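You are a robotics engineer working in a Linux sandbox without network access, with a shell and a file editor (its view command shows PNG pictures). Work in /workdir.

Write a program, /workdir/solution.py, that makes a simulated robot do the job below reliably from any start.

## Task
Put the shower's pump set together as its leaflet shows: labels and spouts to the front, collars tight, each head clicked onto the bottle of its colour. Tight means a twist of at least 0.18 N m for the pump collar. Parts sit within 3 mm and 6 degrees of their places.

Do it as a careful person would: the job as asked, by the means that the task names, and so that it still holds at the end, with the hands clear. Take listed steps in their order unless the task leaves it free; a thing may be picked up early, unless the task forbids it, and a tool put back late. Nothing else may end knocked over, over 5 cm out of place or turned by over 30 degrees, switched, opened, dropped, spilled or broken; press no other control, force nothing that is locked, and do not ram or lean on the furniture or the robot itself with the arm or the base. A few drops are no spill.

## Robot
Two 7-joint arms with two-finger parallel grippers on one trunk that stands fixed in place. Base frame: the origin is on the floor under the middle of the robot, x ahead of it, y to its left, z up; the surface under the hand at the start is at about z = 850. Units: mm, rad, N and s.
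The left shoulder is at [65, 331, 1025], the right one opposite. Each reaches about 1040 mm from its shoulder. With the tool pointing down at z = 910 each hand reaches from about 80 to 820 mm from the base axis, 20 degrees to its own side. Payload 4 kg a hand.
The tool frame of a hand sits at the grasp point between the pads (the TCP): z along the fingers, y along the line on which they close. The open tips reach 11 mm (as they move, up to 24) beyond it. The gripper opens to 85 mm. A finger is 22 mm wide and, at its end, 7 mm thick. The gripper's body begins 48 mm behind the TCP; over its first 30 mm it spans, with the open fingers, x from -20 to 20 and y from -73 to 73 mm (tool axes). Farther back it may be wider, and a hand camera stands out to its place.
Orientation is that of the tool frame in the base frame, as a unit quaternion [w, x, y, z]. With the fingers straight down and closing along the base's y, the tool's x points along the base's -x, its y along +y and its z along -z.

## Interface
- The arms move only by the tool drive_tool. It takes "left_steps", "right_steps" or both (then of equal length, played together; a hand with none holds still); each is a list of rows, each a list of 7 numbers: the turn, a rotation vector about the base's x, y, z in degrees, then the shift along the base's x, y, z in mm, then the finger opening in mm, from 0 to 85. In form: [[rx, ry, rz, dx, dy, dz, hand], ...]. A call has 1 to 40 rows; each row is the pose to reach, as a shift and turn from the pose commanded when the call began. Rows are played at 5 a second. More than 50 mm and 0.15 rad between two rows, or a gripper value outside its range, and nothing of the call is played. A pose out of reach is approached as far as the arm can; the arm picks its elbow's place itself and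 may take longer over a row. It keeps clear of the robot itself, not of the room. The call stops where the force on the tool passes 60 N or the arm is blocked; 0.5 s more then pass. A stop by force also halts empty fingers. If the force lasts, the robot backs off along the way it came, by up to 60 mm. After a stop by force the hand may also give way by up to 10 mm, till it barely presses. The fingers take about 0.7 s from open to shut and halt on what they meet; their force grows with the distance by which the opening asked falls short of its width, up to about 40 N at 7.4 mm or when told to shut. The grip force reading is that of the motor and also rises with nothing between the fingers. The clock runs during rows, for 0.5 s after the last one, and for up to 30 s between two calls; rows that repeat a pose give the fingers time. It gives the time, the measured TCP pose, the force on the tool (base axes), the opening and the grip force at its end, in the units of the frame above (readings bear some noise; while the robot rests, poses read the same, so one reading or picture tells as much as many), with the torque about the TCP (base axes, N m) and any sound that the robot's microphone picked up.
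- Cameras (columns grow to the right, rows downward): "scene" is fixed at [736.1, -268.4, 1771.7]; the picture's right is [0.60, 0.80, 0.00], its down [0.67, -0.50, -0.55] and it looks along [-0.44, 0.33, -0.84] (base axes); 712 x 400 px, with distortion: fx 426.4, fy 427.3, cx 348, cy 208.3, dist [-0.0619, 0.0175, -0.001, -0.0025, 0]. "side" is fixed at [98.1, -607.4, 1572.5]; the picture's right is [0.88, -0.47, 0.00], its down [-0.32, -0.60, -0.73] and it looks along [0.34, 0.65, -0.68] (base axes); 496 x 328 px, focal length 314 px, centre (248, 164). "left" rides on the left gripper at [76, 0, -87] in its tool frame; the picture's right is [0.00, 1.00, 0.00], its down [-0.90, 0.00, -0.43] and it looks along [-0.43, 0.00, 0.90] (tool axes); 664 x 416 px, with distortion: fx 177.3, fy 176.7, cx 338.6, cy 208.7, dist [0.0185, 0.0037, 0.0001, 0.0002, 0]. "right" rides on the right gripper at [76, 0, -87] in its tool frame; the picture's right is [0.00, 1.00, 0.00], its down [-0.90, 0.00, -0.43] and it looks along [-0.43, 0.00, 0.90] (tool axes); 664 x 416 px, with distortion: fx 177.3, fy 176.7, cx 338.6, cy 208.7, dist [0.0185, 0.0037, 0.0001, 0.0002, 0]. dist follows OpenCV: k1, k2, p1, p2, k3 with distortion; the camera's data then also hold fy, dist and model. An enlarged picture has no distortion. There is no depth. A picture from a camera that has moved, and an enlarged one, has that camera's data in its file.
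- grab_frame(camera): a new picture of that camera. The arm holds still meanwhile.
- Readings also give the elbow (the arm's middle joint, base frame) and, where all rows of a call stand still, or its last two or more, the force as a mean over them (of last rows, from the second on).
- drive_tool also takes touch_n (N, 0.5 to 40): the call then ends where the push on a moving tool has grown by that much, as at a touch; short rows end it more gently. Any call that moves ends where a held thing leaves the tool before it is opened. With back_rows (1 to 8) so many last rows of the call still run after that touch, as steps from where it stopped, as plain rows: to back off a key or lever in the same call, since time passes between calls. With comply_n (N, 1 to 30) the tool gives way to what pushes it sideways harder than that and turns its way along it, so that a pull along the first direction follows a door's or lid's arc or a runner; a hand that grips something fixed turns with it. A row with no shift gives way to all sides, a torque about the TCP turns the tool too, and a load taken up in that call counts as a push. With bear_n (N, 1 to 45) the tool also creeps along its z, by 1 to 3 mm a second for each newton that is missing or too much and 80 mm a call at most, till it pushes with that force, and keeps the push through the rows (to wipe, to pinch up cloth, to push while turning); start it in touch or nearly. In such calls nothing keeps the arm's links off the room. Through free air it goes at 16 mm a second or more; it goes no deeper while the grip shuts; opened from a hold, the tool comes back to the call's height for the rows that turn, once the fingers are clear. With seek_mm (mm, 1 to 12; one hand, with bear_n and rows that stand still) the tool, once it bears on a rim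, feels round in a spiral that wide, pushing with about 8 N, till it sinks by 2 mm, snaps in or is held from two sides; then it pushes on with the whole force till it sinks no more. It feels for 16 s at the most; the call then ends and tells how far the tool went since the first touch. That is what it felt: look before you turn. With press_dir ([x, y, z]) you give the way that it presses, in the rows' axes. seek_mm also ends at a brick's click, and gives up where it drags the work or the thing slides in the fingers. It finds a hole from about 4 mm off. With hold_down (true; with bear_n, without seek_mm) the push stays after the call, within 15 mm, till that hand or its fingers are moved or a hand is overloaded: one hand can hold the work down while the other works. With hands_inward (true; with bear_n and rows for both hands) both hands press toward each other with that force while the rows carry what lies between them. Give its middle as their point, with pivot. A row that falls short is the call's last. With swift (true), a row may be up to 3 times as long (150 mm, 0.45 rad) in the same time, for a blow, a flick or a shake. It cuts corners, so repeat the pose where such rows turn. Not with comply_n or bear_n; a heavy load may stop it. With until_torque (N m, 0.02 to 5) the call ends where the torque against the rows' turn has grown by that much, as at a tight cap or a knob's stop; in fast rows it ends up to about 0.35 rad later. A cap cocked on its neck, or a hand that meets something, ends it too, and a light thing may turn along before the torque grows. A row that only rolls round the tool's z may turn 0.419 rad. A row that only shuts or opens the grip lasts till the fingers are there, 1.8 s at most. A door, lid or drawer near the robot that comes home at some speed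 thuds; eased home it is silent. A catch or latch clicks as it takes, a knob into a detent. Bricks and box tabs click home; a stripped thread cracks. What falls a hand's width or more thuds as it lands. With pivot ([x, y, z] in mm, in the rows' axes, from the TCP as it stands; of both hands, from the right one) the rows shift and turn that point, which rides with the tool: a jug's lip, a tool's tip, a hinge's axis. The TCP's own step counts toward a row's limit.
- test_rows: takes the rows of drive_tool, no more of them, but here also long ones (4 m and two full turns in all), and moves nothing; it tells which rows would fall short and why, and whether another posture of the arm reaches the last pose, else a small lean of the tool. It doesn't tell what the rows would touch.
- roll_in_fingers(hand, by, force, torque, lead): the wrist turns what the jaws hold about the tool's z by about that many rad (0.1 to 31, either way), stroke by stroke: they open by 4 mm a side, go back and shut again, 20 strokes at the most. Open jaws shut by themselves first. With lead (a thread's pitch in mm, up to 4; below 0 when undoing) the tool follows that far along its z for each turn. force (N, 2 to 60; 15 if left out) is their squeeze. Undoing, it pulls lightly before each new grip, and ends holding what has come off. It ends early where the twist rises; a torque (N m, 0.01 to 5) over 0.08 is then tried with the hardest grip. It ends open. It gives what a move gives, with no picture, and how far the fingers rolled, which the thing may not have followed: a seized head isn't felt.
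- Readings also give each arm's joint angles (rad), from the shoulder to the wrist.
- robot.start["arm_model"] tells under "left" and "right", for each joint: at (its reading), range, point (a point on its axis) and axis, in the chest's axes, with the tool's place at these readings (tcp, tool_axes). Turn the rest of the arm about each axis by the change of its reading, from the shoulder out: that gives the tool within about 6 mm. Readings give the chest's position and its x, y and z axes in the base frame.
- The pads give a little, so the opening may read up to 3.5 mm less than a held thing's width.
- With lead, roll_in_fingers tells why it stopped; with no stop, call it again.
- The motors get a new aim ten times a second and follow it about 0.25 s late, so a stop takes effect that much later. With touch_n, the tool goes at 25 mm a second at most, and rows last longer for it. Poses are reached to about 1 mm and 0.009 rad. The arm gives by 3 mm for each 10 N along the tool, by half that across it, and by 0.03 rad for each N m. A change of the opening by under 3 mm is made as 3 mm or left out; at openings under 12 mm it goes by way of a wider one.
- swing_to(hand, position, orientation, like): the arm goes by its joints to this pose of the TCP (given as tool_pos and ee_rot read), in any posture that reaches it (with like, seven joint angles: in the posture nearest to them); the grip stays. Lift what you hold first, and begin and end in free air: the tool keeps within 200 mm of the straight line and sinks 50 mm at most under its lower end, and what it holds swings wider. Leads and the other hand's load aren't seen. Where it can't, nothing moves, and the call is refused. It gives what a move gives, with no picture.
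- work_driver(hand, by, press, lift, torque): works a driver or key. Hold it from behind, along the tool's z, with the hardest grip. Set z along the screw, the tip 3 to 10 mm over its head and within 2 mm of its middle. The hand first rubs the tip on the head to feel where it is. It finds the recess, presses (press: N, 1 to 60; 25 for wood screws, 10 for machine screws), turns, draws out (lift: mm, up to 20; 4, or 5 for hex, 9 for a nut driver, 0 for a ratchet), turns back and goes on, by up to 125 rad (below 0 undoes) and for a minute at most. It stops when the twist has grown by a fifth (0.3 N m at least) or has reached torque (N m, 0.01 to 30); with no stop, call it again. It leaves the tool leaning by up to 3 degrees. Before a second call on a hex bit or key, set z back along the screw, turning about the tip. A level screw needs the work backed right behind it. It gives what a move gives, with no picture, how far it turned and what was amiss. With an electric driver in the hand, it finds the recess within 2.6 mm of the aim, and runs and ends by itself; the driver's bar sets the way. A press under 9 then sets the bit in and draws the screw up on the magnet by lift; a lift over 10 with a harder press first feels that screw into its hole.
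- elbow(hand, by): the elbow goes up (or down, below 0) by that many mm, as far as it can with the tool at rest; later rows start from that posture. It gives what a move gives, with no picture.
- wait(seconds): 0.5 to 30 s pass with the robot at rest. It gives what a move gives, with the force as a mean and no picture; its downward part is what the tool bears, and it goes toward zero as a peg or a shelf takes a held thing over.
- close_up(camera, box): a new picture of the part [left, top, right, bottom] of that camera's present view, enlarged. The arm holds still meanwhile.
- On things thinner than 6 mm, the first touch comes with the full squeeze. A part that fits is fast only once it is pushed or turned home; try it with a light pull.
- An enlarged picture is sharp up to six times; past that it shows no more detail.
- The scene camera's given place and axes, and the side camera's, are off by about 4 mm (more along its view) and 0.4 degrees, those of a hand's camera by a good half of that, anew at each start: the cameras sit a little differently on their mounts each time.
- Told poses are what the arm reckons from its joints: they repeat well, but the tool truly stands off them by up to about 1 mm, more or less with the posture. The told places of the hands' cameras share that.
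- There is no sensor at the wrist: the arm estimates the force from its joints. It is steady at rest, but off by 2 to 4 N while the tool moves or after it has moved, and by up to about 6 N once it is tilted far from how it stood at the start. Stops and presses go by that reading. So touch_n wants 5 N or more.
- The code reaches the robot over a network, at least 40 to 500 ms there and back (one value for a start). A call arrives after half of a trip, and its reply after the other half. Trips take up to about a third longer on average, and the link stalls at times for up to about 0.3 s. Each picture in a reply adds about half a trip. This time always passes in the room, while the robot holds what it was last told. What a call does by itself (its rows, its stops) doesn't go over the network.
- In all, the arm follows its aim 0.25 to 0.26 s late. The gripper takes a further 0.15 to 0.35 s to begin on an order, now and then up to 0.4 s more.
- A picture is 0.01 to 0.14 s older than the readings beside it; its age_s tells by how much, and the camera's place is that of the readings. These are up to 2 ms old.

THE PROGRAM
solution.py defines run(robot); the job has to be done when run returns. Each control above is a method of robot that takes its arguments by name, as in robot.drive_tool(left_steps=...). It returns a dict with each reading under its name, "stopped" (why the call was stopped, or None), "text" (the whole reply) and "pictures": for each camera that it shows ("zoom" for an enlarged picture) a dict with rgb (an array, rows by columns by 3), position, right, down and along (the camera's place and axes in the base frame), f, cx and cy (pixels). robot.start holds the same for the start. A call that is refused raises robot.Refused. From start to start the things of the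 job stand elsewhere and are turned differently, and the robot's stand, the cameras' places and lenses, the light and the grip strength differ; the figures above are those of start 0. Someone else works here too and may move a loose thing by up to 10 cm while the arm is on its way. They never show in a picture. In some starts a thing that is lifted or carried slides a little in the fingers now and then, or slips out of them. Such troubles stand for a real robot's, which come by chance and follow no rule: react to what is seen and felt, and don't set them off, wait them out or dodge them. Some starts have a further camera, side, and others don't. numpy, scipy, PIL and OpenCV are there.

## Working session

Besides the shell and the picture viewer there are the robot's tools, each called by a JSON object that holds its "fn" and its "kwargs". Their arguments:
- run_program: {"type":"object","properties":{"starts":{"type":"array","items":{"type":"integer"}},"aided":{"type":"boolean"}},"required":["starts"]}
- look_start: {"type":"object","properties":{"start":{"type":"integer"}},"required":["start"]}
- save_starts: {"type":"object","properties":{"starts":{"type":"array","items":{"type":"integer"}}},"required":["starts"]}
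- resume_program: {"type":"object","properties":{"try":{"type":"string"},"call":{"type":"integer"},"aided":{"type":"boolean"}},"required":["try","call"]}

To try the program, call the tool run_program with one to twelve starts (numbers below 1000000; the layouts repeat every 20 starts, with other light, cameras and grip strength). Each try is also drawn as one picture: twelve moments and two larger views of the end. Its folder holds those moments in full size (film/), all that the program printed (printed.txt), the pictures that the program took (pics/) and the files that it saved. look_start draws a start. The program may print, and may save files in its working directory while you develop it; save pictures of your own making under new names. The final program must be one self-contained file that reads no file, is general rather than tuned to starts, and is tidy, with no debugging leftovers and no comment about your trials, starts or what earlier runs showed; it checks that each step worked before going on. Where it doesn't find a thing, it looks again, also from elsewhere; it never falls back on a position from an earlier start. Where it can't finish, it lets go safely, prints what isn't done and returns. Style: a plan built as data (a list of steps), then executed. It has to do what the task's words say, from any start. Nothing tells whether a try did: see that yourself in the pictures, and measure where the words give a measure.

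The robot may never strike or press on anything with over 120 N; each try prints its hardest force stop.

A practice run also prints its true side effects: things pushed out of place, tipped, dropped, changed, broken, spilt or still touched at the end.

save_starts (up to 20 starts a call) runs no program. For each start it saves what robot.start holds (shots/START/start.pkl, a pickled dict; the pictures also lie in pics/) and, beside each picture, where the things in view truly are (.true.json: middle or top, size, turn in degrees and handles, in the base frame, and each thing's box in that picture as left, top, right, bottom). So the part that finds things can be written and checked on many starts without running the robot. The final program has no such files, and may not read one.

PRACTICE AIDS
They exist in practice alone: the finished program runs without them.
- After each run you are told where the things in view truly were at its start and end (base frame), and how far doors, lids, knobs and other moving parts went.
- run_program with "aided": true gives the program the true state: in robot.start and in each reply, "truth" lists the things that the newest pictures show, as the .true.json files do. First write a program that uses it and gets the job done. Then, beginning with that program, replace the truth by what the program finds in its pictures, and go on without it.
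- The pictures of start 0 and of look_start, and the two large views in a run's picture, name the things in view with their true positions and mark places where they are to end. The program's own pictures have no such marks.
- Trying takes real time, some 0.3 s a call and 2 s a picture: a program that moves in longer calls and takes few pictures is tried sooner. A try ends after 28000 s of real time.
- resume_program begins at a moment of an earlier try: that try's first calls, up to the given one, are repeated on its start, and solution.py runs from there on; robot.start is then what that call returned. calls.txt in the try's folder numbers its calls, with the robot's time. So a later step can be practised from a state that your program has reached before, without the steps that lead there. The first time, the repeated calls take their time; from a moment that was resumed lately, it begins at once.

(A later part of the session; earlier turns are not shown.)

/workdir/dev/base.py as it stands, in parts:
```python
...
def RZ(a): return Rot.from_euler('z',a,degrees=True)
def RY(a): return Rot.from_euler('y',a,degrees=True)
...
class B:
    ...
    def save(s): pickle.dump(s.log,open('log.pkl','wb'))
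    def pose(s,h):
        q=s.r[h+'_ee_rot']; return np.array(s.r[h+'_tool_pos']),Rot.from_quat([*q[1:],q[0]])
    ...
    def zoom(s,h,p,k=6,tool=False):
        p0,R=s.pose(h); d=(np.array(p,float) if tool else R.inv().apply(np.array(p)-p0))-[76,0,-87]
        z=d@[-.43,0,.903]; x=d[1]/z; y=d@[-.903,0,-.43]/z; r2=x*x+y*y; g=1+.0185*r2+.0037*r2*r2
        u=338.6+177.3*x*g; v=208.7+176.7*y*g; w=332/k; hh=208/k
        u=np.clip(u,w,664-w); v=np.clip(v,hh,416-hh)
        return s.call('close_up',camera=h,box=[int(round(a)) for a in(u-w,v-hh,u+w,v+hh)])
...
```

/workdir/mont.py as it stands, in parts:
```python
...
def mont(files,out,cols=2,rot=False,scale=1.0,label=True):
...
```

```bash
cd /workdir; ls runs; cut -c1-220 runs/005_start0/printed.txt
```

```text
002_start1
003_start0
004_start0
005_start0
005_start26
005_start3
005_start5
1  left t 1.4 [ 349.6  300.  1099.7] rot [ 0.11  0.   -0.  ] F [1.2, 0.1, -0.4] T [0.14, 0.17, 0.07] op 85.2 0.1 
2  right t 3.9 [ 349.6 -280.8 1099.4] rot [0.11 0.   0.11] F [-0.4, -1.3, 0.6] T [-0.05, -0.07, 0.24] op 85.2 0.1 
3  left t 5.1 [ 350.4  300.  1060.2] rot [ 0.11  0.   -0.  ] F [1.4, 1.1, 0.8] T [-0.13, -0.01, 0.05] op 85.2 0.0 
5  left t 7.5 [ 350.6  300.3 1060. ] rot [39.77  0.04  0.11] F [0.3, 0.6, -0.3] T [0.02, -0.03, 0.08] op 85.2 0.0 
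7  left t 10.8 [ 349.7  299.7 1059.8] rot [-39.99  -0.1   -0.4 ] F [1.2, -0.1, 0.3] T [0.0, -0.04, -0.09] op 85.2 0.0 
10  left t 13.4 [ 389.8  350.3 1019.9] rot [-0.    0.34  0.23] F [0.0, -0.4, 0.3] T [0.13, -0.15, 0.01] op 85.2 0.0 
12  left t 15.1 [ 350.   369.8 1041.1] rot [ -0.02  -0.11 -22.01] F [2.3, -0.7, -1.2] T [0.24, 0.21, -0.24] op 85.2 0.1 
14  left t 17.7 [ 350.4  230.1 1039.3] rot [ 0.2   0.16 22.01] F [0.8, -0.2, 0.8] T [-0.19, -0.03, 0.03] op 85.2 0.1 
16  left t 20.7 [ 349.7  300.1 1049.3] rot [-0.   -0.23 -0.23] F [1.0, -1.2, 0.2] T [0.26, -0.05, 0.03] op 40.4 0.1 
18  left t 23.4 [ 349.7  300.1 1049.3] rot [-0.   -0.23 -0.23] F [1.0, -1.1, 0.2] T [0.26, -0.06, 0.04] op 0.0 29.0 
20 [0.3, 0, 0] left t 24.7 [ 349.7  300.1 1049.3] rot [-0.   -0.23 -0.23] F [1.0, -1.1, 0.1] T [0.25, -0.06, 0.04] op 0.0 28.6 
21 [0.3, 0, 0] left t 25.8 [ 350.5  299.6 1049.5] rot [-0.   -0.23 -0.23] F [1.3, -1.2, -1.0] T [0.22, -0.02, 0.04] op 0.0 29.2 
22 [-0.6, 0, 0] left t 26.9 [ 349.7  300.4 1049.4] rot [-0.   -0.23 -0.23] F [0.4, -0.9, 0.1] T [0.09, -0.07, 0.01] op 0.0 28.9 
23 [0, 0.3, 0] left t 27.9 [ 349.7  300.3 1049.4] rot [-0.   -0.23 -0.23] F [0.4, -0.8, 0.1] T [0.08, -0.07, 0.01] op 0.0 28.9 
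24 [0, -1, 0] left t 29.0 [ 349.1  299.5 1049.5] rot [-0.   -0.23 -0.23] F [0.8, -0.1, 0.0] T [0.03, -0.05, 0.03] op 0.0 29.4 
25 [0, 0, -20] left t 30.1 [ 349.   299.5 1029.9] rot [-0.   -0.23 -0.23] F [1.3, -0.1, 0.2] T [0.19, 0.01, -0.01] op 0.0 29.1 
26 [0, 0, 20] left t 31.2 [ 349.6  299.2 1049.7] rot [-0.   -0.23 -0.23] F [0.3, -0.4, -0.2] T [0.07, -0.12, -0.16] op 0.0 28.8 
27  right t 32.5 [ 350.  -280.2 1060. ] rot [ 0.11  0.   -0.  ] F [0.2, -1.0, 1.3] T [0.19, 0.0, 0.17] op 85.2 0.1 
29  right t 37.9 [ 350.9 -279.9 1059.9] rot [39.62 -0.15 -0.07] F [-1.0, -0.1, 1.1] T [-0.11, -0.14, -0.02] op 85.2 0.1 
31  right t 41.2 [ 349.6 -279.7 1060.7] rot [-39.88  -0.11  -0.04] F [-1.4, -1.8, 0.3] T [0.14, -0.1, 0.11] op 85.2 0.1 
34  right t 43.8 [ 390.  -230.  1019.6] rot [ 0.    0.34 -0.11] F [-1.3, -2.0, 2.5] T [0.16, -0.19, 0.06] op 85.2 0.0 
36  right t 45.5 [ 349.6 -210.2 1040.4] rot [ -0.06  -0.34 -21.56] F [-0.3, -1.5, 1.5] T [0.29, -0.13, 0.21] op 85.2 0.1 
38  right t 48.1 [ 350.  -350.3 1039.7] rot [ 0.07  0.25 22.01] F [-3.4, 1.6, 1.8] T [-0.28, -0.29, -0.04] op 85.2 0.0 
40  right t 50.7 [ 350.4 -279.8 1050.1] rot [ 0.  0. -0.] F [-0.1, -0.1, 2.0] T [-0.05, 0.04, 0.07] op 40.8 0.0 
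42  right t 53.4 [ 350.4 -279.8 1050.1] rot [ 0.  0. -0.] F [-0.1, -0.3, 2.0] T [-0.04, 0.05, 0.08] op 0.0 27.0 
44 [0.3, 0, 0] right t 54.7 [ 350.4 -279.8 1050.1] rot [ 0.  0. -0.] F [-0.1, -0.2, 2.1] T [-0.05, 0.01, 0.08] op 0.0 26.4 
45 [0.3, 0, 0] right t 55.8 [ 350.4 -279.8 1050.1] rot [ 0.  0. -0.] F [-0.1, -0.4, 2.1] T [-0.01, 0.02, 0.07] op 0.0 26.8 
46 [-0.6, 0, 0] right t 56.9 [ 350.4 -279.8 1050.1] rot [ 0.  0. -0.] F [0.0, -0.2, 2.0] T [-0.06, 0.03, 0.05] op 0.0 26.3 
47 [0, 0.3, 0] right t 57.9 [ 350.4 -279.8 1050.1] rot [ 0.  0. -0.] F [0.0, -0.2, 2.0] T [-0.05, 0.03, 0.08] op 0.0 26.8 
48 [0, -1, 0] right t 59.0 [ 349.9 -280.5 1050.2] rot [ 0.  0. -0.] F [-0.3, 0.2, 1.2] T [-0.09, 0.0, 0.08] op 0.0 26.3 
49 [0, 0, -20] right t 60.1 [ 349.8 -280.6 1030.1] rot [ 0.  0. -0.] F [-2.0, -0.5, 0.7] T [0.04, -0.32, 0.07] op 0.0 26.8 
50 [0, 0, 20] right t 61.1 [ 350.5 -280.5 1049.8] rot [ 0.  0. -0.] F [-1.9, -2.5, 1.7] T [0.5, -0.38, 0.06] op 0.0 26.3 
```

```bash
cd /workdir; cat > dev/ba.py <<'EOF'
import pickle,glob,json,numpy as np,cv2,sys
from PIL import Image
from scipy.spatial.transform import Rotation as Rot
from scipy.optimize import least_squares
np.set_printoptions(precision=2,suppress=True,linewidth=200)
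def load(run):
    log=pickle.load(open(run+'/log.pkl','rb')); files=sorted(f for f in glob.glob(run+'/pics/*.png') if '/000_' not in f); out=[];k=0
    for i,(n,a,r,st) in enumerate(log):
        if n in('close_up','grab_frame'):
            c=dict(list(r['pictures'].values())[0]); c['rgb']=np.array(Image.open(files[k]).convert('RGB')); c['file']=files[k]; k+=1
            h=a['camera']; c['hand']=h; c['call']=i; c['truth']=r.get('truth')
            if h in('left','right'):
                q=st[h+'_ee_rot']; c['p']=np.array(st[h+'_tool_pos']); c['R']=Rot.from_quat([*q[1:],q[0]]).as_matrix(); c['op']=st[h+'_opening']
            c['A']=np.array([c['right'],c['down'],c['along']]).T; out.append(c)
    return out
def ba(cs):
    sift=cv2.SIFT_create(contrastThreshold=0.015); F=[sift.detectAndCompute(cv2.cvtColor(c['rgb'],cv2.COLOR_RGB2GRAY),None) for c in cs]
    M=[]
    for i in range(len(cs)):
        for j in range(i):
            m=[a for a,b in cv2.BFMatcher().knnMatch(F[i][1],F[j][1],k=2) if a.distance<.75*b.distance]
            ray=lambda c,p:np.c_[(p+OFF-[c['cx'],c['cy']])/c['f'],np.ones(len(p))]
            M.append([i,j,ray(cs[i],np.array([F[i][0][a.queryIdx].pt for a in m])),ray(cs[j],np.array([F[j][0][a.trainIdx].pt for a in m]))])
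    def res(x,pts=False):
        D=Rot.from_rotvec(np.radians(x[3:6])).as_matrix(); o=[];P=[]
        for i,j,a,b in M:
            pi=cs[i]['position']+cs[i]['R']@x[:3]; pj=cs[j]['position']+cs[j]['R']@x[:3]
            u=a@(cs[i]['A']@D).T; v=b@(cs[j]['A']@D).T; n=np.cross(u,v); nn=np.linalg.norm(n,axis=1); o.append(n@(pi-pj)/nn)
            P.append(pi+u*(np.sum(np.cross(pj-pi,v)*n,1)/nn**2)[:,None])
        return (o,P) if pts else np.concatenate(o)
    x=least_squares(res,np.zeros(6),loss='cauchy',f_scale=1).x
    x=least_squares(res,x,loss='cauchy',f_scale=.2).x
    o,P=res(x,True); o=np.concatenate(o);P=np.concatenate(P); g=abs(o)<.5; z=P[g,2]
    hh,e=np.histogram(z,np.arange(845,860,.5))
    return x,g.sum(),np.median(abs(o[g])),np.median(z[abs(z-850)<3])
OFF=0.25
if __name__=='__main__':
  for run in sorted(glob.glob('runs/005_*')):
    L=load(run)
    for h in('left','right'):
        cs=[c for c in L if c['hand']==h]
        t=np.array([c['R'].T@(c['position']-c['p']) for c in cs])
        x,n,m,z=ba([c for c in cs if c['f']<450])
        al=np.mean([c['R'].T@c['A']@Rot.from_rotvec(np.radians(x[3:6])).as_matrix()[:,2] for c in cs],0)
        print(run,h,'told',t.mean(0),t.std(0),'delta',x,n,round(m,3),'table',round(z,2),'true',t.mean(0)+x[:3],al*100)
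EOF
python3 dev/ba.py; P=runs/005_start0/pics; ls $P/*.png | xargs -n1 basename | tr '\n' ' '; python3 - <<'EOF'
import sys; sys.path.insert(0,'/workdir/dev');sys.path.insert(0,'/workdir')
from ba import *; from mont import mont
L=load('/workdir/runs/005_start0'); mont([c['file'] for c in L if c['f']>450],'/workdir/v/a.png',3,scale=.8)
for c in L[:8]: print(c['f'],c['cx'],c['cy'],c['rgb'].shape)
print([ (a) for n,a,r,s in pickle.load(open('/workdir/runs/005_start0/log.pkl','rb')) if n=='close_up'][:8])
EOF
```

```text
runs/005_start0 left told [ 75.03  -0.03 -88.24] [0.11 0.33 0.3 ] delta [ 0.71  0.79 -0.67  0.1  -0.66  0.4 ] 388 0.219 table 850.62 true [ 75.74   0.75 -88.91] [-42.74  -1.29  90.4 ]
runs/005_start0 right told [ 75.94   0.03 -86.96] [0.18 0.31 0.16] delta [-1.97 -0.58  4.51 -0.03  0.14 -0.27] 337 0.231 table 850.52 true [ 73.97  -0.55 -82.44] [-42.97   0.07  90.3 ]
runs/005_start26 left told [ 75.04   0.47 -88.3 ] [0.21 0.32 0.13] delta [ 3.49  1.53 -5.79 -0.04 -0.09  0.12] 509 0.165 table 850.43 true [ 78.53   2.   -94.09] [-43.05  -0.12  90.26]
runs/005_start26 right told [ 75.89  -0.17 -86.88] [0.11 0.22 0.13] delta [-1.29 -0.13  0.59  0.13  0.02  0.03] 487 0.193 table 850.1 true [ 74.6   -0.3  -86.29] [-42.79   0.1   90.38]
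runs/005_start3 left told [ 76.45  -0.15 -87.95] [0.19 0.41 0.06] delta [-2.63 -0.81 -0.24  0.02  0.1   0.31] 467 0.202 table 850.77 true [ 73.82  -0.97 -88.19] [-42.97   0.08  90.3 ]
runs/005_start3 right told [ 75.5    0.15 -87.01] [0.16 0.31 0.19] delta [-3.06  1.76 -1.2   0.16  0.07  0.15] 583 0.184 table 850.81 true [ 72.44   1.91 -88.21] [-42.8   -0.01  90.38]
runs/005_start5 left told [ 75.07  -0.51 -88.17] [0.18 0.38 0.24] delta [-0.35 -0.04 -1.17 -0.07 -0.12 -0.1 ] 639 0.153 table 850.79 true [ 74.72  -0.55 -89.34] [-43.09  -0.34  90.24]
runs/005_start5 right told [ 75.97   0.11 -86.83] [0.21 0.13 0.16] delta [ 2.23  3.12 -4.27  0.    0.06  0.19] 493 0.203 table 850.24 true [ 78.2    3.23 -91.1 ] [-43.05   0.03  90.26]
000_left.png 000_right.png 000_scene.png 000_side.png 005_zoom.png 007_zoom.png 010_zoom.png 011_zoom.png 013_zoom.png 015_zoom.png 018_zoom.png 020_zoom.png 023_zoom.png 033_zoom.png 036_zoom.png 038_zoom.png 039_zoom.png 042_zoom.png 044_zoom.png 046_zoom.png 049_zoom.png 051_zoom.png 391.8 331.2 310.2 (415, 664, 3)
391.6 316.5 303.6 (415, 664, 3)
391.6 346.0 303.6 (415, 664, 3)
708.8 330.3 30.9 (415, 664, 3)
394.4 411.6 360.7 (415, 664, 3)
391.8 322.8 307.9 (415, 664, 3)
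391.8 339.6 305.8 (415, 664, 3)
1062.7 332.4 -1.3 (415, 664, 3)
[{'camera': 'left', 'box': [188, 67, 490, 256]}, {'camera': 'left', 'box': [195, 70, 497, 259]}, {'camera': 'left', 'box': [181, 70, 483, 259]}, {'camera': 'left', 'box': [256, 201, 422, 305]}, {'camera': 'left', 'box': [150, 44, 452, 233]}, {'camera': 'left', 'box': [192, 68, 494, 257]}, {'camera': 'left', 'box': [184, 69, 486, 258]}, {'camera': 'left', 'box': [283, 209, 394, 278]}]
```

View /workdir/v/a.png

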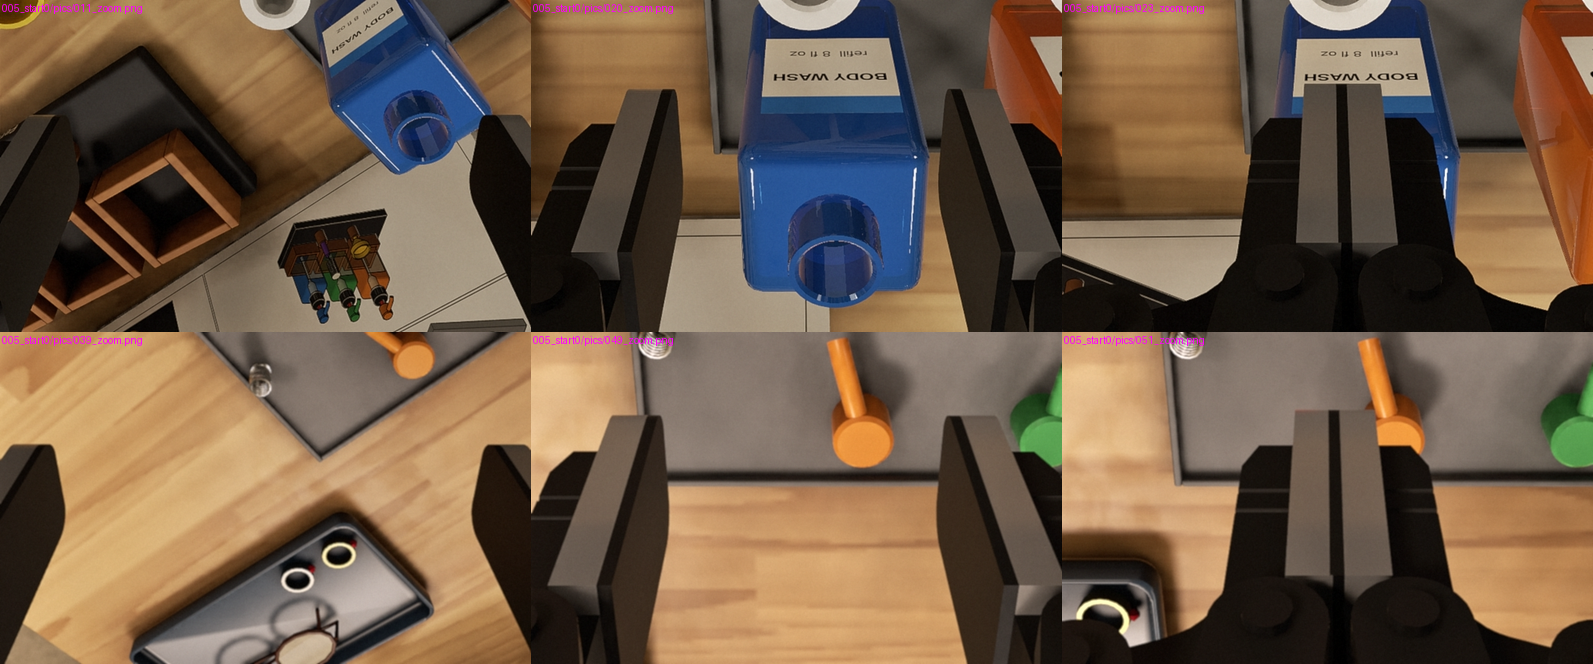

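```bash
cd /workdir; cat > dev/base2.py <<'EOF'
import sys
D0=np.diag([1.,-1,-1])
def ori(a,pitch=0): return Rot.from_matrix(RZ(a).as_matrix()@D0@RY(pitch).as_matrix())
def az(b,h):
    p,R=b.pose(h); x=R.as_matrix()[:,1]; a=np.degrees(np.arctan2(x[1],x[0]))+90; e=p-b.r[h+'_elbow']
    g=np.degrees(np.arctan2(e[1],e[0])+(1 if h=='right' else -1)*b.r[h+'_joint angles'][6])
    return g+(a-g+180)%360-180
ST={}
def mv(b,h,p,a,pitch=0,op=None,step=35,**k):
    if h not in ST: ST[h]=[b.pose(h)[0],az(b,h),0]
    if op is not None: b.op[h]=op
    p0,a0,t0=ST[h]; p=np.array(p,float)
    if abs(a-a0)>150: mv(b,h,(p+p0)/2,(a+a0)/2,(pitch+t0)/2); return mv(b,h,p,a,pitch)
    n=int(max(np.linalg.norm(p-p0)/step,np.hypot(a-a0,pitch-t0)/8))+1
    rows=[[*(ori(a0+(a-a0)*i/n,t0+(pitch-t0)*i/n)*ori(a0,t0).inv()).as_rotvec(degrees=True),*((p-p0)*i/n),b.op[h]] for i in range(1,n+1)]
    r=b.rows(h,rows+rows[-1:],**k); ST[h]=[p,a,pitch]
    if r['stopped']: ST[h][0]=b.pose(h)[0]
    return r
def run(robot):
    b=B(robot); o=sys.stdout; sys.stdout=open('out.txt','w')
    try: main(b)
    finally: b.save(); sys.stdout.close(); sys.stdout=o
EOF
cat > dev/e2.py <<'EOF'
def main(b):
    T={}
    for t in b.r['truth']: T.setdefault(t['name'],[]).append(t)
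    for h,y,a in (('left',300,-110),('right',-280,110)):
        mv(b,h,[*b.pose(h)[0][:2],1150],az(b,h)); mv(b,h,[350,y,1150],a)
    for h,y,s in (('left',300,-1),('right',-280,1)):
        for a in (110,40,-30,-100):
            mv(b,h,[380,y,1080],a*s); b.zoom(h,[380,y,850],2.2)
            if a in(110,-100): b.zoom(h,[0,0,0],3.2,True)
        mv(b,h,[300,y,1080],-100*s,op=40); b.zoom(h,[380,y,850],2.2);
        mv(b,h,[380,y+60*s,1160],-100*s); b.zoom(h,[380,y,850],2.2); b.zoom(h,[0,0,12],5.5,True)
        mv(b,h,[380,y-80*s,1060],-100*s,-25,op=85); b.zoom(h,[380,y,850],2.2)
        mv(b,h,[380,y+120*s,1060],-100*s,30); b.zoom(h,[380,y,850],2.2)
        mv(b,h,[350,y,1100],100*s)
    def views(h,c,z,k,azs):
        for a in azs:
            mv(b,h,[c[0],c[1],z],a); r=b.zoom(h,c,k)
        return r
    A=[-110,-20,100]
    for n,dz,z,k in (('empty body wash bottle',30,1020,4),('empty shampoo bottle',30,1020,4),('pump barrel',25,1020,5),('bottle brush',20,1020,5),('refill funnel',10,1000,6),('shower caddy base',10,1030,2.2)):
        c=np.array(T[n][0]['centre'])+[0,0,dz]
        if 'caddy' in n: A=[60,-90,-170]
        views('left',c,z,k,A); A=A[::-1]
    y=np.radians(T[n][0]['yaw']); u=np.array([np.cos(y),np.sin(y),0]); v=np.array([-u[1],u[0],0])
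    for i,j in ((-38,-35),(38,-35),(-76,22),(0,22),(76,22)): b.zoom('left',c+u*i+v*j,6)
    mv(b,'left',[300,350,1150],-100)
    c=np.array(T['pump collar'][0]['centre']); mv(b,'right',c+[60,-60,150],100); r=b.zoom('right',c+[60,-60,0],4); print(r['truth'])
    for t in r['truth']:
        if 'head' in t['name']: T.setdefault('head',[]).append(t)
    A=[130,70,-90]
    for n,i in (('head',0),('head',-1),('pump collar',0),('pump piston',1),('pump spring',1),('pump spring',2)):
        if n not in T: continue
        c=np.array(T[n][i]['centre']); views('right',c,940,6,A); A=A[::-1]
    rng=np.random.default_rng(0); c=np.array(T['shower caddy base'][0]['centre'])+[0,0,160]; mv(b,'right',ST['right'][0]+[0,0,100],120); mv(b,'right',c,120)
    E={}
    for i in range(6):
        p=c+rng.uniform(-20,20,3); mv(b,'right',p+[0,0,15],120); E.setdefault('free',[]).append(b.pose('right')[0]-p-[0,0,15])
        mv(b,'right',p,120,step=4); E.setdefault('down',[]).append(b.pose('right')[0]-p)
        b.rows('right',[[0,0,0,0,0,0,85]]*12); E.setdefault('hold',[]).append(b.pose('right')[0]-p)
        b.rows('right',[[0,0,0,2.5*(1-k/16)*np.cos(k*1.1),2.5*(1-k/16)*np.sin(k*1.1),0,85] for k in range(17)]); E.setdefault('spiral',[]).append(b.pose('right')[0]-p)
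        mv(b,'right',p-[0,0,5],120,step=.7); E.setdefault('slowdown',[]).append(b.pose('right')[0]-p+[0,0,5])
    for k,v in E.items(): print('ERR',k,np.mean(v,0),np.std(v,0))
EOF
cat dev/base.py dev/base2.py dev/e2.py > solution.py
```

```text
(no output)
```

{"fn": "run_program", "kwargs": {"starts": [0,8,14], "aided": true}}

```text
start 0: the program ran to its end; ended at 252 s after 150 calls; force stops 0; side effects: none; picture: runs/006_start0/film.png
truly, at the start (base frame, mm): shower caddy base middle [408.0, 69.0, 872.0], turned -96.0 degrees; pump barrel middle [350.0, 302.0, 910.0], turned -89.0 degrees; pump spring middle [404.0, -328.0, 866.0], turned 162.0 degrees; pump piston middle [361.0, -289.0, 877.0], turned -56.0 degrees; empty shampoo bottle middle [431.0, 394.0, 912.0], turned -89.0 degrees; pump barrel middle [349.0, 365.0, 910.0], turned -89.0 degrees; pump spring middle [261.0, -326.0, 866.0], turned -31.0 degrees; pump piston middle [276.0, -167.0, 877.0], turned 28.0 degrees; empty conditioner bottle middle [430.0, 480.0, 912.0], turned -89.0 degrees; pump barrel middle [349.0, 427.0, 910.0], turned -89.0 degrees; pump spring middle [295.0, -106.0, 866.0], turned 29.0 degrees; pump piston middle [215.0, -104.0, 872.0], turned 8.0 degrees; empty body wash bottle middle [432.0, 308.0, 912.0], turned -89.0 degrees; refill funnel middle [285.0, 191.0, 878.0], turned 48.0 degrees; bottle brush middle [270.0, 412.0, 908.0], turned -89.0 degrees; pump collar middle [364.0, -120.0, 865.0], turned -90.0 degrees
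truly, at the end (base frame, mm): shower caddy base middle [408.0, 69.0, 872.0], turned -96.0 degrees; pump barrel middle [350.0, 302.0, 910.0], turned -89.0 degrees; pump spring middle [404.0, -328.0, 866.0], turned 162.0 degrees; pump piston middle [361.0, -289.0, 877.0], turned -56.0 degrees; empty shampoo bottle middle [431.0, 394.0, 912.0], turned -89.0 degrees; pump barrel middle [349.0, 365.0, 910.0], turned -89.0 degrees; pump spring middle [261.0, -326.0, 866.0], turned -31.0 degrees; pump piston middle [276.0, -167.0, 877.0], turned 28.0 degrees; empty conditioner bottle middle [430.0, 480.0, 912.0], turned -89.0 degrees; pump barrel middle [349.0, 427.0, 910.0], turned -89.0 degrees; pump spring middle [295.0, -106.0, 866.0], turned 29.0 degrees; pump piston middle [215.0, -104.0, 872.0], turned 8.0 degrees; empty body wash bottle middle [432.0, 308.0, 912.0], turned -89.0 degrees; refill funnel middle [285.0, 191.0, 878.0], turned 48.0 degrees; bottle brush middle [270.0, 412.0, 908.0], turned -89.0 degrees; pump collar middle [364.0, -120.0, 865.0], turned -90.0 degrees

start 8: the program ran to its end; ended at 278 s after 150 calls; force stops 0; side effects: none; picture: runs/006_start8/film.png
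truly, at the start (base frame, mm): shower caddy base middle [378.0, -9.0, 872.0], turned 162.0 degrees; pump barrel middle [401.0, 199.0, 910.0], turned -90.0 degrees; pump spring middle [503.0, -405.0, 866.0], turned 161.0 degrees; pump piston middle [379.0, -398.0, 877.0], turned 42.0 degrees; empty shampoo bottle middle [482.0, 290.0, 912.0], turned -90.0 degrees; pump barrel middle [400.0, 261.0, 910.0], turned -90.0 degrees; pump spring middle [293.0, -364.0, 866.0], turned -59.0 degrees; pump piston middle [379.0, -269.0, 877.0], turned 83.0 degrees; empty conditioner bottle middle [482.0, 376.0, 912.0], turned -90.0 degrees; pump barrel middle [401.0, 324.0, 910.0], turned -90.0 degrees; pump spring middle [533.0, -257.0, 861.0], turned 78.0 degrees; pump piston middle [335.0, -285.0, 877.0], turned -44.0 degrees; empty body wash bottle middle [482.0, 204.0, 912.0], turned -90.0 degrees; refill funnel middle [304.0, 193.0, 883.0], turned 0.0 degrees; bottle brush middle [322.0, 310.0, 908.0], turned -90.0 degrees; pump collar middle [414.0, -220.0, 865.0], turned -90.0 degrees
truly, at the end (base frame, mm): shower caddy base middle [378.0, -9.0, 872.0], turned 162.0 degrees; pump barrel middle [401.0, 199.0, 910.0], turned -90.0 degrees; pump spring middle [503.0, -405.0, 866.0], turned 161.0 degrees; pump piston middle [379.0, -398.0, 877.0], turned 42.0 degrees; empty shampoo bottle middle [482.0, 290.0, 912.0], turned -90.0 degrees; pump barrel middle [400.0, 261.0, 910.0], turned -90.0 degrees; pump spring middle [293.0, -364.0, 866.0], turned -59.0 degrees; pump piston middle [379.0, -269.0, 877.0], turned 83.0 degrees; empty conditioner bottle middle [482.0, 376.0, 912.0], turned -90.0 degrees; pump barrel middle [401.0, 324.0, 910.0], turned -90.0 degrees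; pump spring middle [533.0, -257.0, 861.0], turned 78.0 degrees; pump piston middle [335.0, -285.0, 877.0], turned -44.0 degrees; empty body wash bottle middle [482.0, 204.0, 912.0], turned -90.0 degrees; refill funnel middle [304.0, 193.0, 883.0], turned 0.0 degrees; bottle brush middle [322.0, 310.0, 908.0], turned -90.0 degrees; pump collar middle [414.0, -220.0, 865.0], turned -90.0 degrees

start 14: the program ran to its end; ended at 298 s after 150 calls; force stops 0; side effects: none; picture: runs/006_start14/film.png
truly, at the start (base frame, mm): shower caddy base middle [438.0, -10.0, 872.0], turned -78.0 degrees; pump barrel middle [451.0, 199.0, 910.0], turned -90.0 degrees; pump spring middle [484.0, -431.0, 866.0], turned 147.0 degrees; pump piston middle [371.0, -365.0, 877.0], turned -157.0 degrees; empty shampoo bottle middle [532.0, 290.0, 912.0], turned -90.0 degrees; pump barrel middle [450.0, 262.0, 910.0], turned -90.0 degrees; pump spring middle [529.0, -172.0, 861.0], turned -113.0 degrees; pump piston middle [584.0, -191.0, 872.0], turned 126.0 degrees; empty conditioner bottle middle [532.0, 376.0, 912.0], turned -90.0 degrees; pump barrel middle [451.0, 324.0, 910.0], turned -90.0 degrees; pump spring middle [406.0, -408.0, 866.0], turned 14.0 degrees; pump piston middle [495.0, -398.0, 877.0], turned 136.0 degrees; empty body wash bottle middle [532.0, 204.0, 912.0], turned -90.0 degrees; refill funnel middle [317.0, 234.0, 878.0], turned 170.0 degrees; bottle brush middle [372.0, 310.0, 908.0], turned -90.0 degrees; pump collar middle [464.0, -220.0, 865.0], turned -90.0 degrees
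truly, at the end (base frame, mm): shower caddy base middle [438.0, -10.0, 872.0], turned -78.0 degrees; pump barrel middle [451.0, 199.0, 910.0], turned -90.0 degrees; pump spring middle [484.0, -431.0, 866.0], turned 147.0 degrees; pump piston middle [371.0, -365.0, 877.0], turned -157.0 degrees; empty shampoo bottle middle [532.0, 290.0, 912.0], turned -90.0 degrees; pump barrel middle [450.0, 262.0, 910.0], turned -90.0 degrees; pump spring middle [529.0, -172.0, 861.0], turned -113.0 degrees; pump piston middle [584.0, -191.0, 872.0], turned 126.0 degrees; empty conditioner bottle middle [532.0, 376.0, 912.0], turned -90.0 degrees; pump barrel middle [451.0, 324.0, 910.0], turned -90.0 degrees; pump spring middle [406.0, -408.0, 866.0], turned 14.0 degrees; pump piston middle [495.0, -398.0, 877.0], turned 136.0 degrees; empty body wash bottle middle [532.0, 204.0, 912.0], turned -90.0 degrees; refill funnel middle [317.0, 234.0, 878.0], turned 170.0 degrees; bottle brush middle [372.0, 310.0, 908.0], turned -90.0 degrees; pump collar middle [434.0, -226.0, 865.0], turned -90.0 degrees
```

```bash
cd /workdir; grep -h ERR runs/006*/out.txt; grep -h "^\[{" runs/006_start0/out.txt | cut -c1-1500; grep -hv "^\[{" runs/006*/out.txt | awk 'length>150' | cut -c1-400 | head
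```

```text
ERR free [-0.06 -0.4  -0.12] [0.25 0.21 0.32]
ERR down [-0.01 -0.27 -0.31] [0.21 0.17 0.19]
ERR hold [ 0.06 -0.35 -0.09] [0.18 0.18 0.17]
ERR spiral [-0.09  0.07  0.04] [0.14 0.2  0.14]
ERR slowdown [ 0.09 -0.32  0.08] [0.29 0.14 0.27]
ERR free [-0.12  0.02 -0.04] [0.23 0.25 0.37]
ERR down [-0.09  0.15 -0.21] [0.23 0.16 0.25]
ERR hold [-0.02  0.17  0.06] [0.23 0.15 0.18]
ERR spiral [-0.04  0.35 -0.19] [0.19 0.24 0.23]
ERR slowdown [-0.14  0.15 -0.31] [0.25 0.18 0.24]
ERR free [-0.21  0.12 -0.12] [0.22 0.17 0.3 ]
ERR down [-0.09 -0.05 -0.16] [0.23 0.34 0.28]
ERR hold [-0.09 -0.02  0.08] [0.24 0.3  0.29]
ERR spiral [-0.06  0.27 -0.11] [0.28 0.17 0.19]
ERR slowdown [ 0.16  0.33 -0.09] [0.19 0.25 0.29]
[{'name': 'shower caddy base', 'centre': [408.0, 69.0, 872.0], 'size': [240.0, 120.0, 44.0], 'yaw': -96.0, 'tilt': 0, 'foot_top_z': [850.0, 894.0]}, {'name': 'pump barrel', 'centre': [350.0, 302.0, 910.0], 'size': [24.0, 23.0, 110.0], 'yaw': -89.0, 'tilt': 1, 'foot_top_z': [855.0, 966.0]}, {'name': 'pump spring', 'centre': [404.0, -328.0, 866.0], 'size': [12.0, 12.0, 22.0], 'yaw': 162.0, 'tilt': 0, 'foot_top_z': [855.0, 877.0]}, {'name': 'pump piston', 'centre': [361.0, -289.0, 877.0], 'size': [12.0, 12.0, 44.0], 'yaw': -56.0, 'tilt': 0, 'foot_top_z': [855.0, 899.0]}, {'name': 'empty shampoo bottle', 'centre': [431.0, 394.0, 912.0], 'size': [52.0, 52.0, 114.0], 'yaw': -89.0, 'tilt': 0, 'foot_top_z': [855.0, 969.0]}, {'name': 'pump barrel', 'centre': [349.0, 365.0, 910.0], 'size': [24.0, 23.0, 110.0], 'yaw': -89.0, 'tilt': 0, 'foot_top_z': [855.0, 966.0]}, {'name': 'pump spring', 'centre': [261.0, -326.0, 866.0], 'size': [12.0, 12.0, 22.0], 'yaw': -31.0, 'tilt': 0, 'foot_top_z': [855.0, 877.0]}, {'name': 'pump piston', 'centre': [276.0, -167.0, 877.0], 'size': [12.0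, 12.0, 44.0], 'yaw': 28.0, 'tilt': 0, 'foot_top_z': [855.0, 899.0]}, {'name': 'empty conditioner bottle', 'centre': [430.0, 480.0, 912.0], 'size': [52.0, 52.0, 114.0], 'yaw': -89.0, 'tilt': 0, 'foot_top_z': [855.0, 969.0]}, {'name': 'pump barrel', 'centre': [349.0, 427.0, 910.0], 'size': [24.0, 23.0, 110.0], 'yaw': -89.0, 'tilt': 1, 'foot_top_z': [855.0, 966.0]}, {'name': 'pump spring', 'centre': [295.0, -106.0, 86
```

```bash
cd /workdir; python3 - <<'EOF'
import sys; sys.path.insert(0,'/workdir/dev');sys.path.insert(0,'/workdir')
from ba import *; from mont import mont
cal={}
for run in sorted(glob.glob('runs/006_*')):
    L=load(run)
    for h in('left','right'):
        cs=[c for c in L if c['hand']==h and c['f']<450][:8]
        x,n,m,z=ba(cs); cal[run,h]=x
        d=np.array([c['position']-c['p']-c['A']@[0,-75.7*.903+87*.43,-75.7*.43-87*.903] for c in L if c['hand']==h])
        print(run,h,x,n,round(m,3),round(z,2),'| 6 views',ba(cs[:6])[0],'| world off',d.mean(0),d.std(0))
pickle.dump(cal,open('dev/cal6.pkl','wb'))
L=load('runs/006_start0'); print(len(L))
mont([L[i]['file'] for i in (22,24,26,28,31,34,37,40,41,42,45,46,49,52,55)],'v/a.png',3)
EOF
```

```text
runs/006_start0 left [-0.26 -2.52  0.47  0.11 -0.01  0.02] 869 0.176 851.23 | 6 views [-0.35 -2.39 54.9   0.11 -0.01 -0.05] | world off [ 0.63 -0.39  1.1 ] [0.14 0.19 0.16]
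runs/006_start0 right [-3.27 -1.64  6.55  0.01  0.34 -0.18] 548 0.223 849.42 | 6 views [-3.   -0.56 17.48 -0.01  0.16 -0.14] | world off [-0.39 -0.16  0.04] [0.25 0.27 0.19]
runs/006_start14 left [-3.56 -3.14  2.56  0.09  0.32  0.15] 302 0.184 850.6 | 6 views [  -5.     -6.26 -106.03    0.16    0.87    0.32] | world off [-0.81  0.78  1.35] [0.16 0.25 0.19]
runs/006_start14 right [-1.04  0.57  3.56 -0.15 -0.15  0.24] 562 0.223 850.55 | 6 views [ -1.07   2.5  -10.37  -0.13  -0.48   0.19] | world off [ 0.19 -0.25 -0.04] [0.29 0.21 0.28]
runs/006_start8 left [ 0.1  -0.66  1.18 -0.    0.08  0.12] 224 0.205 849.31 | 6 views [ -0.24  -1.07 396.38  -0.16   0.06   0.54] | world off [-0.47 -0.53  1.15] [0.27 0.2  0.15]
runs/006_start8 right [-1.21  1.33  4.38 -0.08 -0.21  0.24] 566 0.231 849.91 | 6 views [-0.58  1.96 90.2  -0.1  -0.3   0.34] | world off [ 0.13  0.42 -0.04] [0.26 0.31 0.2 ]
58
numpy/_core/fromnumeric.py:3860: RuntimeWarning: Mean of empty slice.
  return _methods._mean(a, axis=axis, dtype=dtype,
numpy/_core/_methods.py:144: RuntimeWarning: invalid value encountered in scalar divide
  ret = ret.dtype.type(ret / rcount)
```

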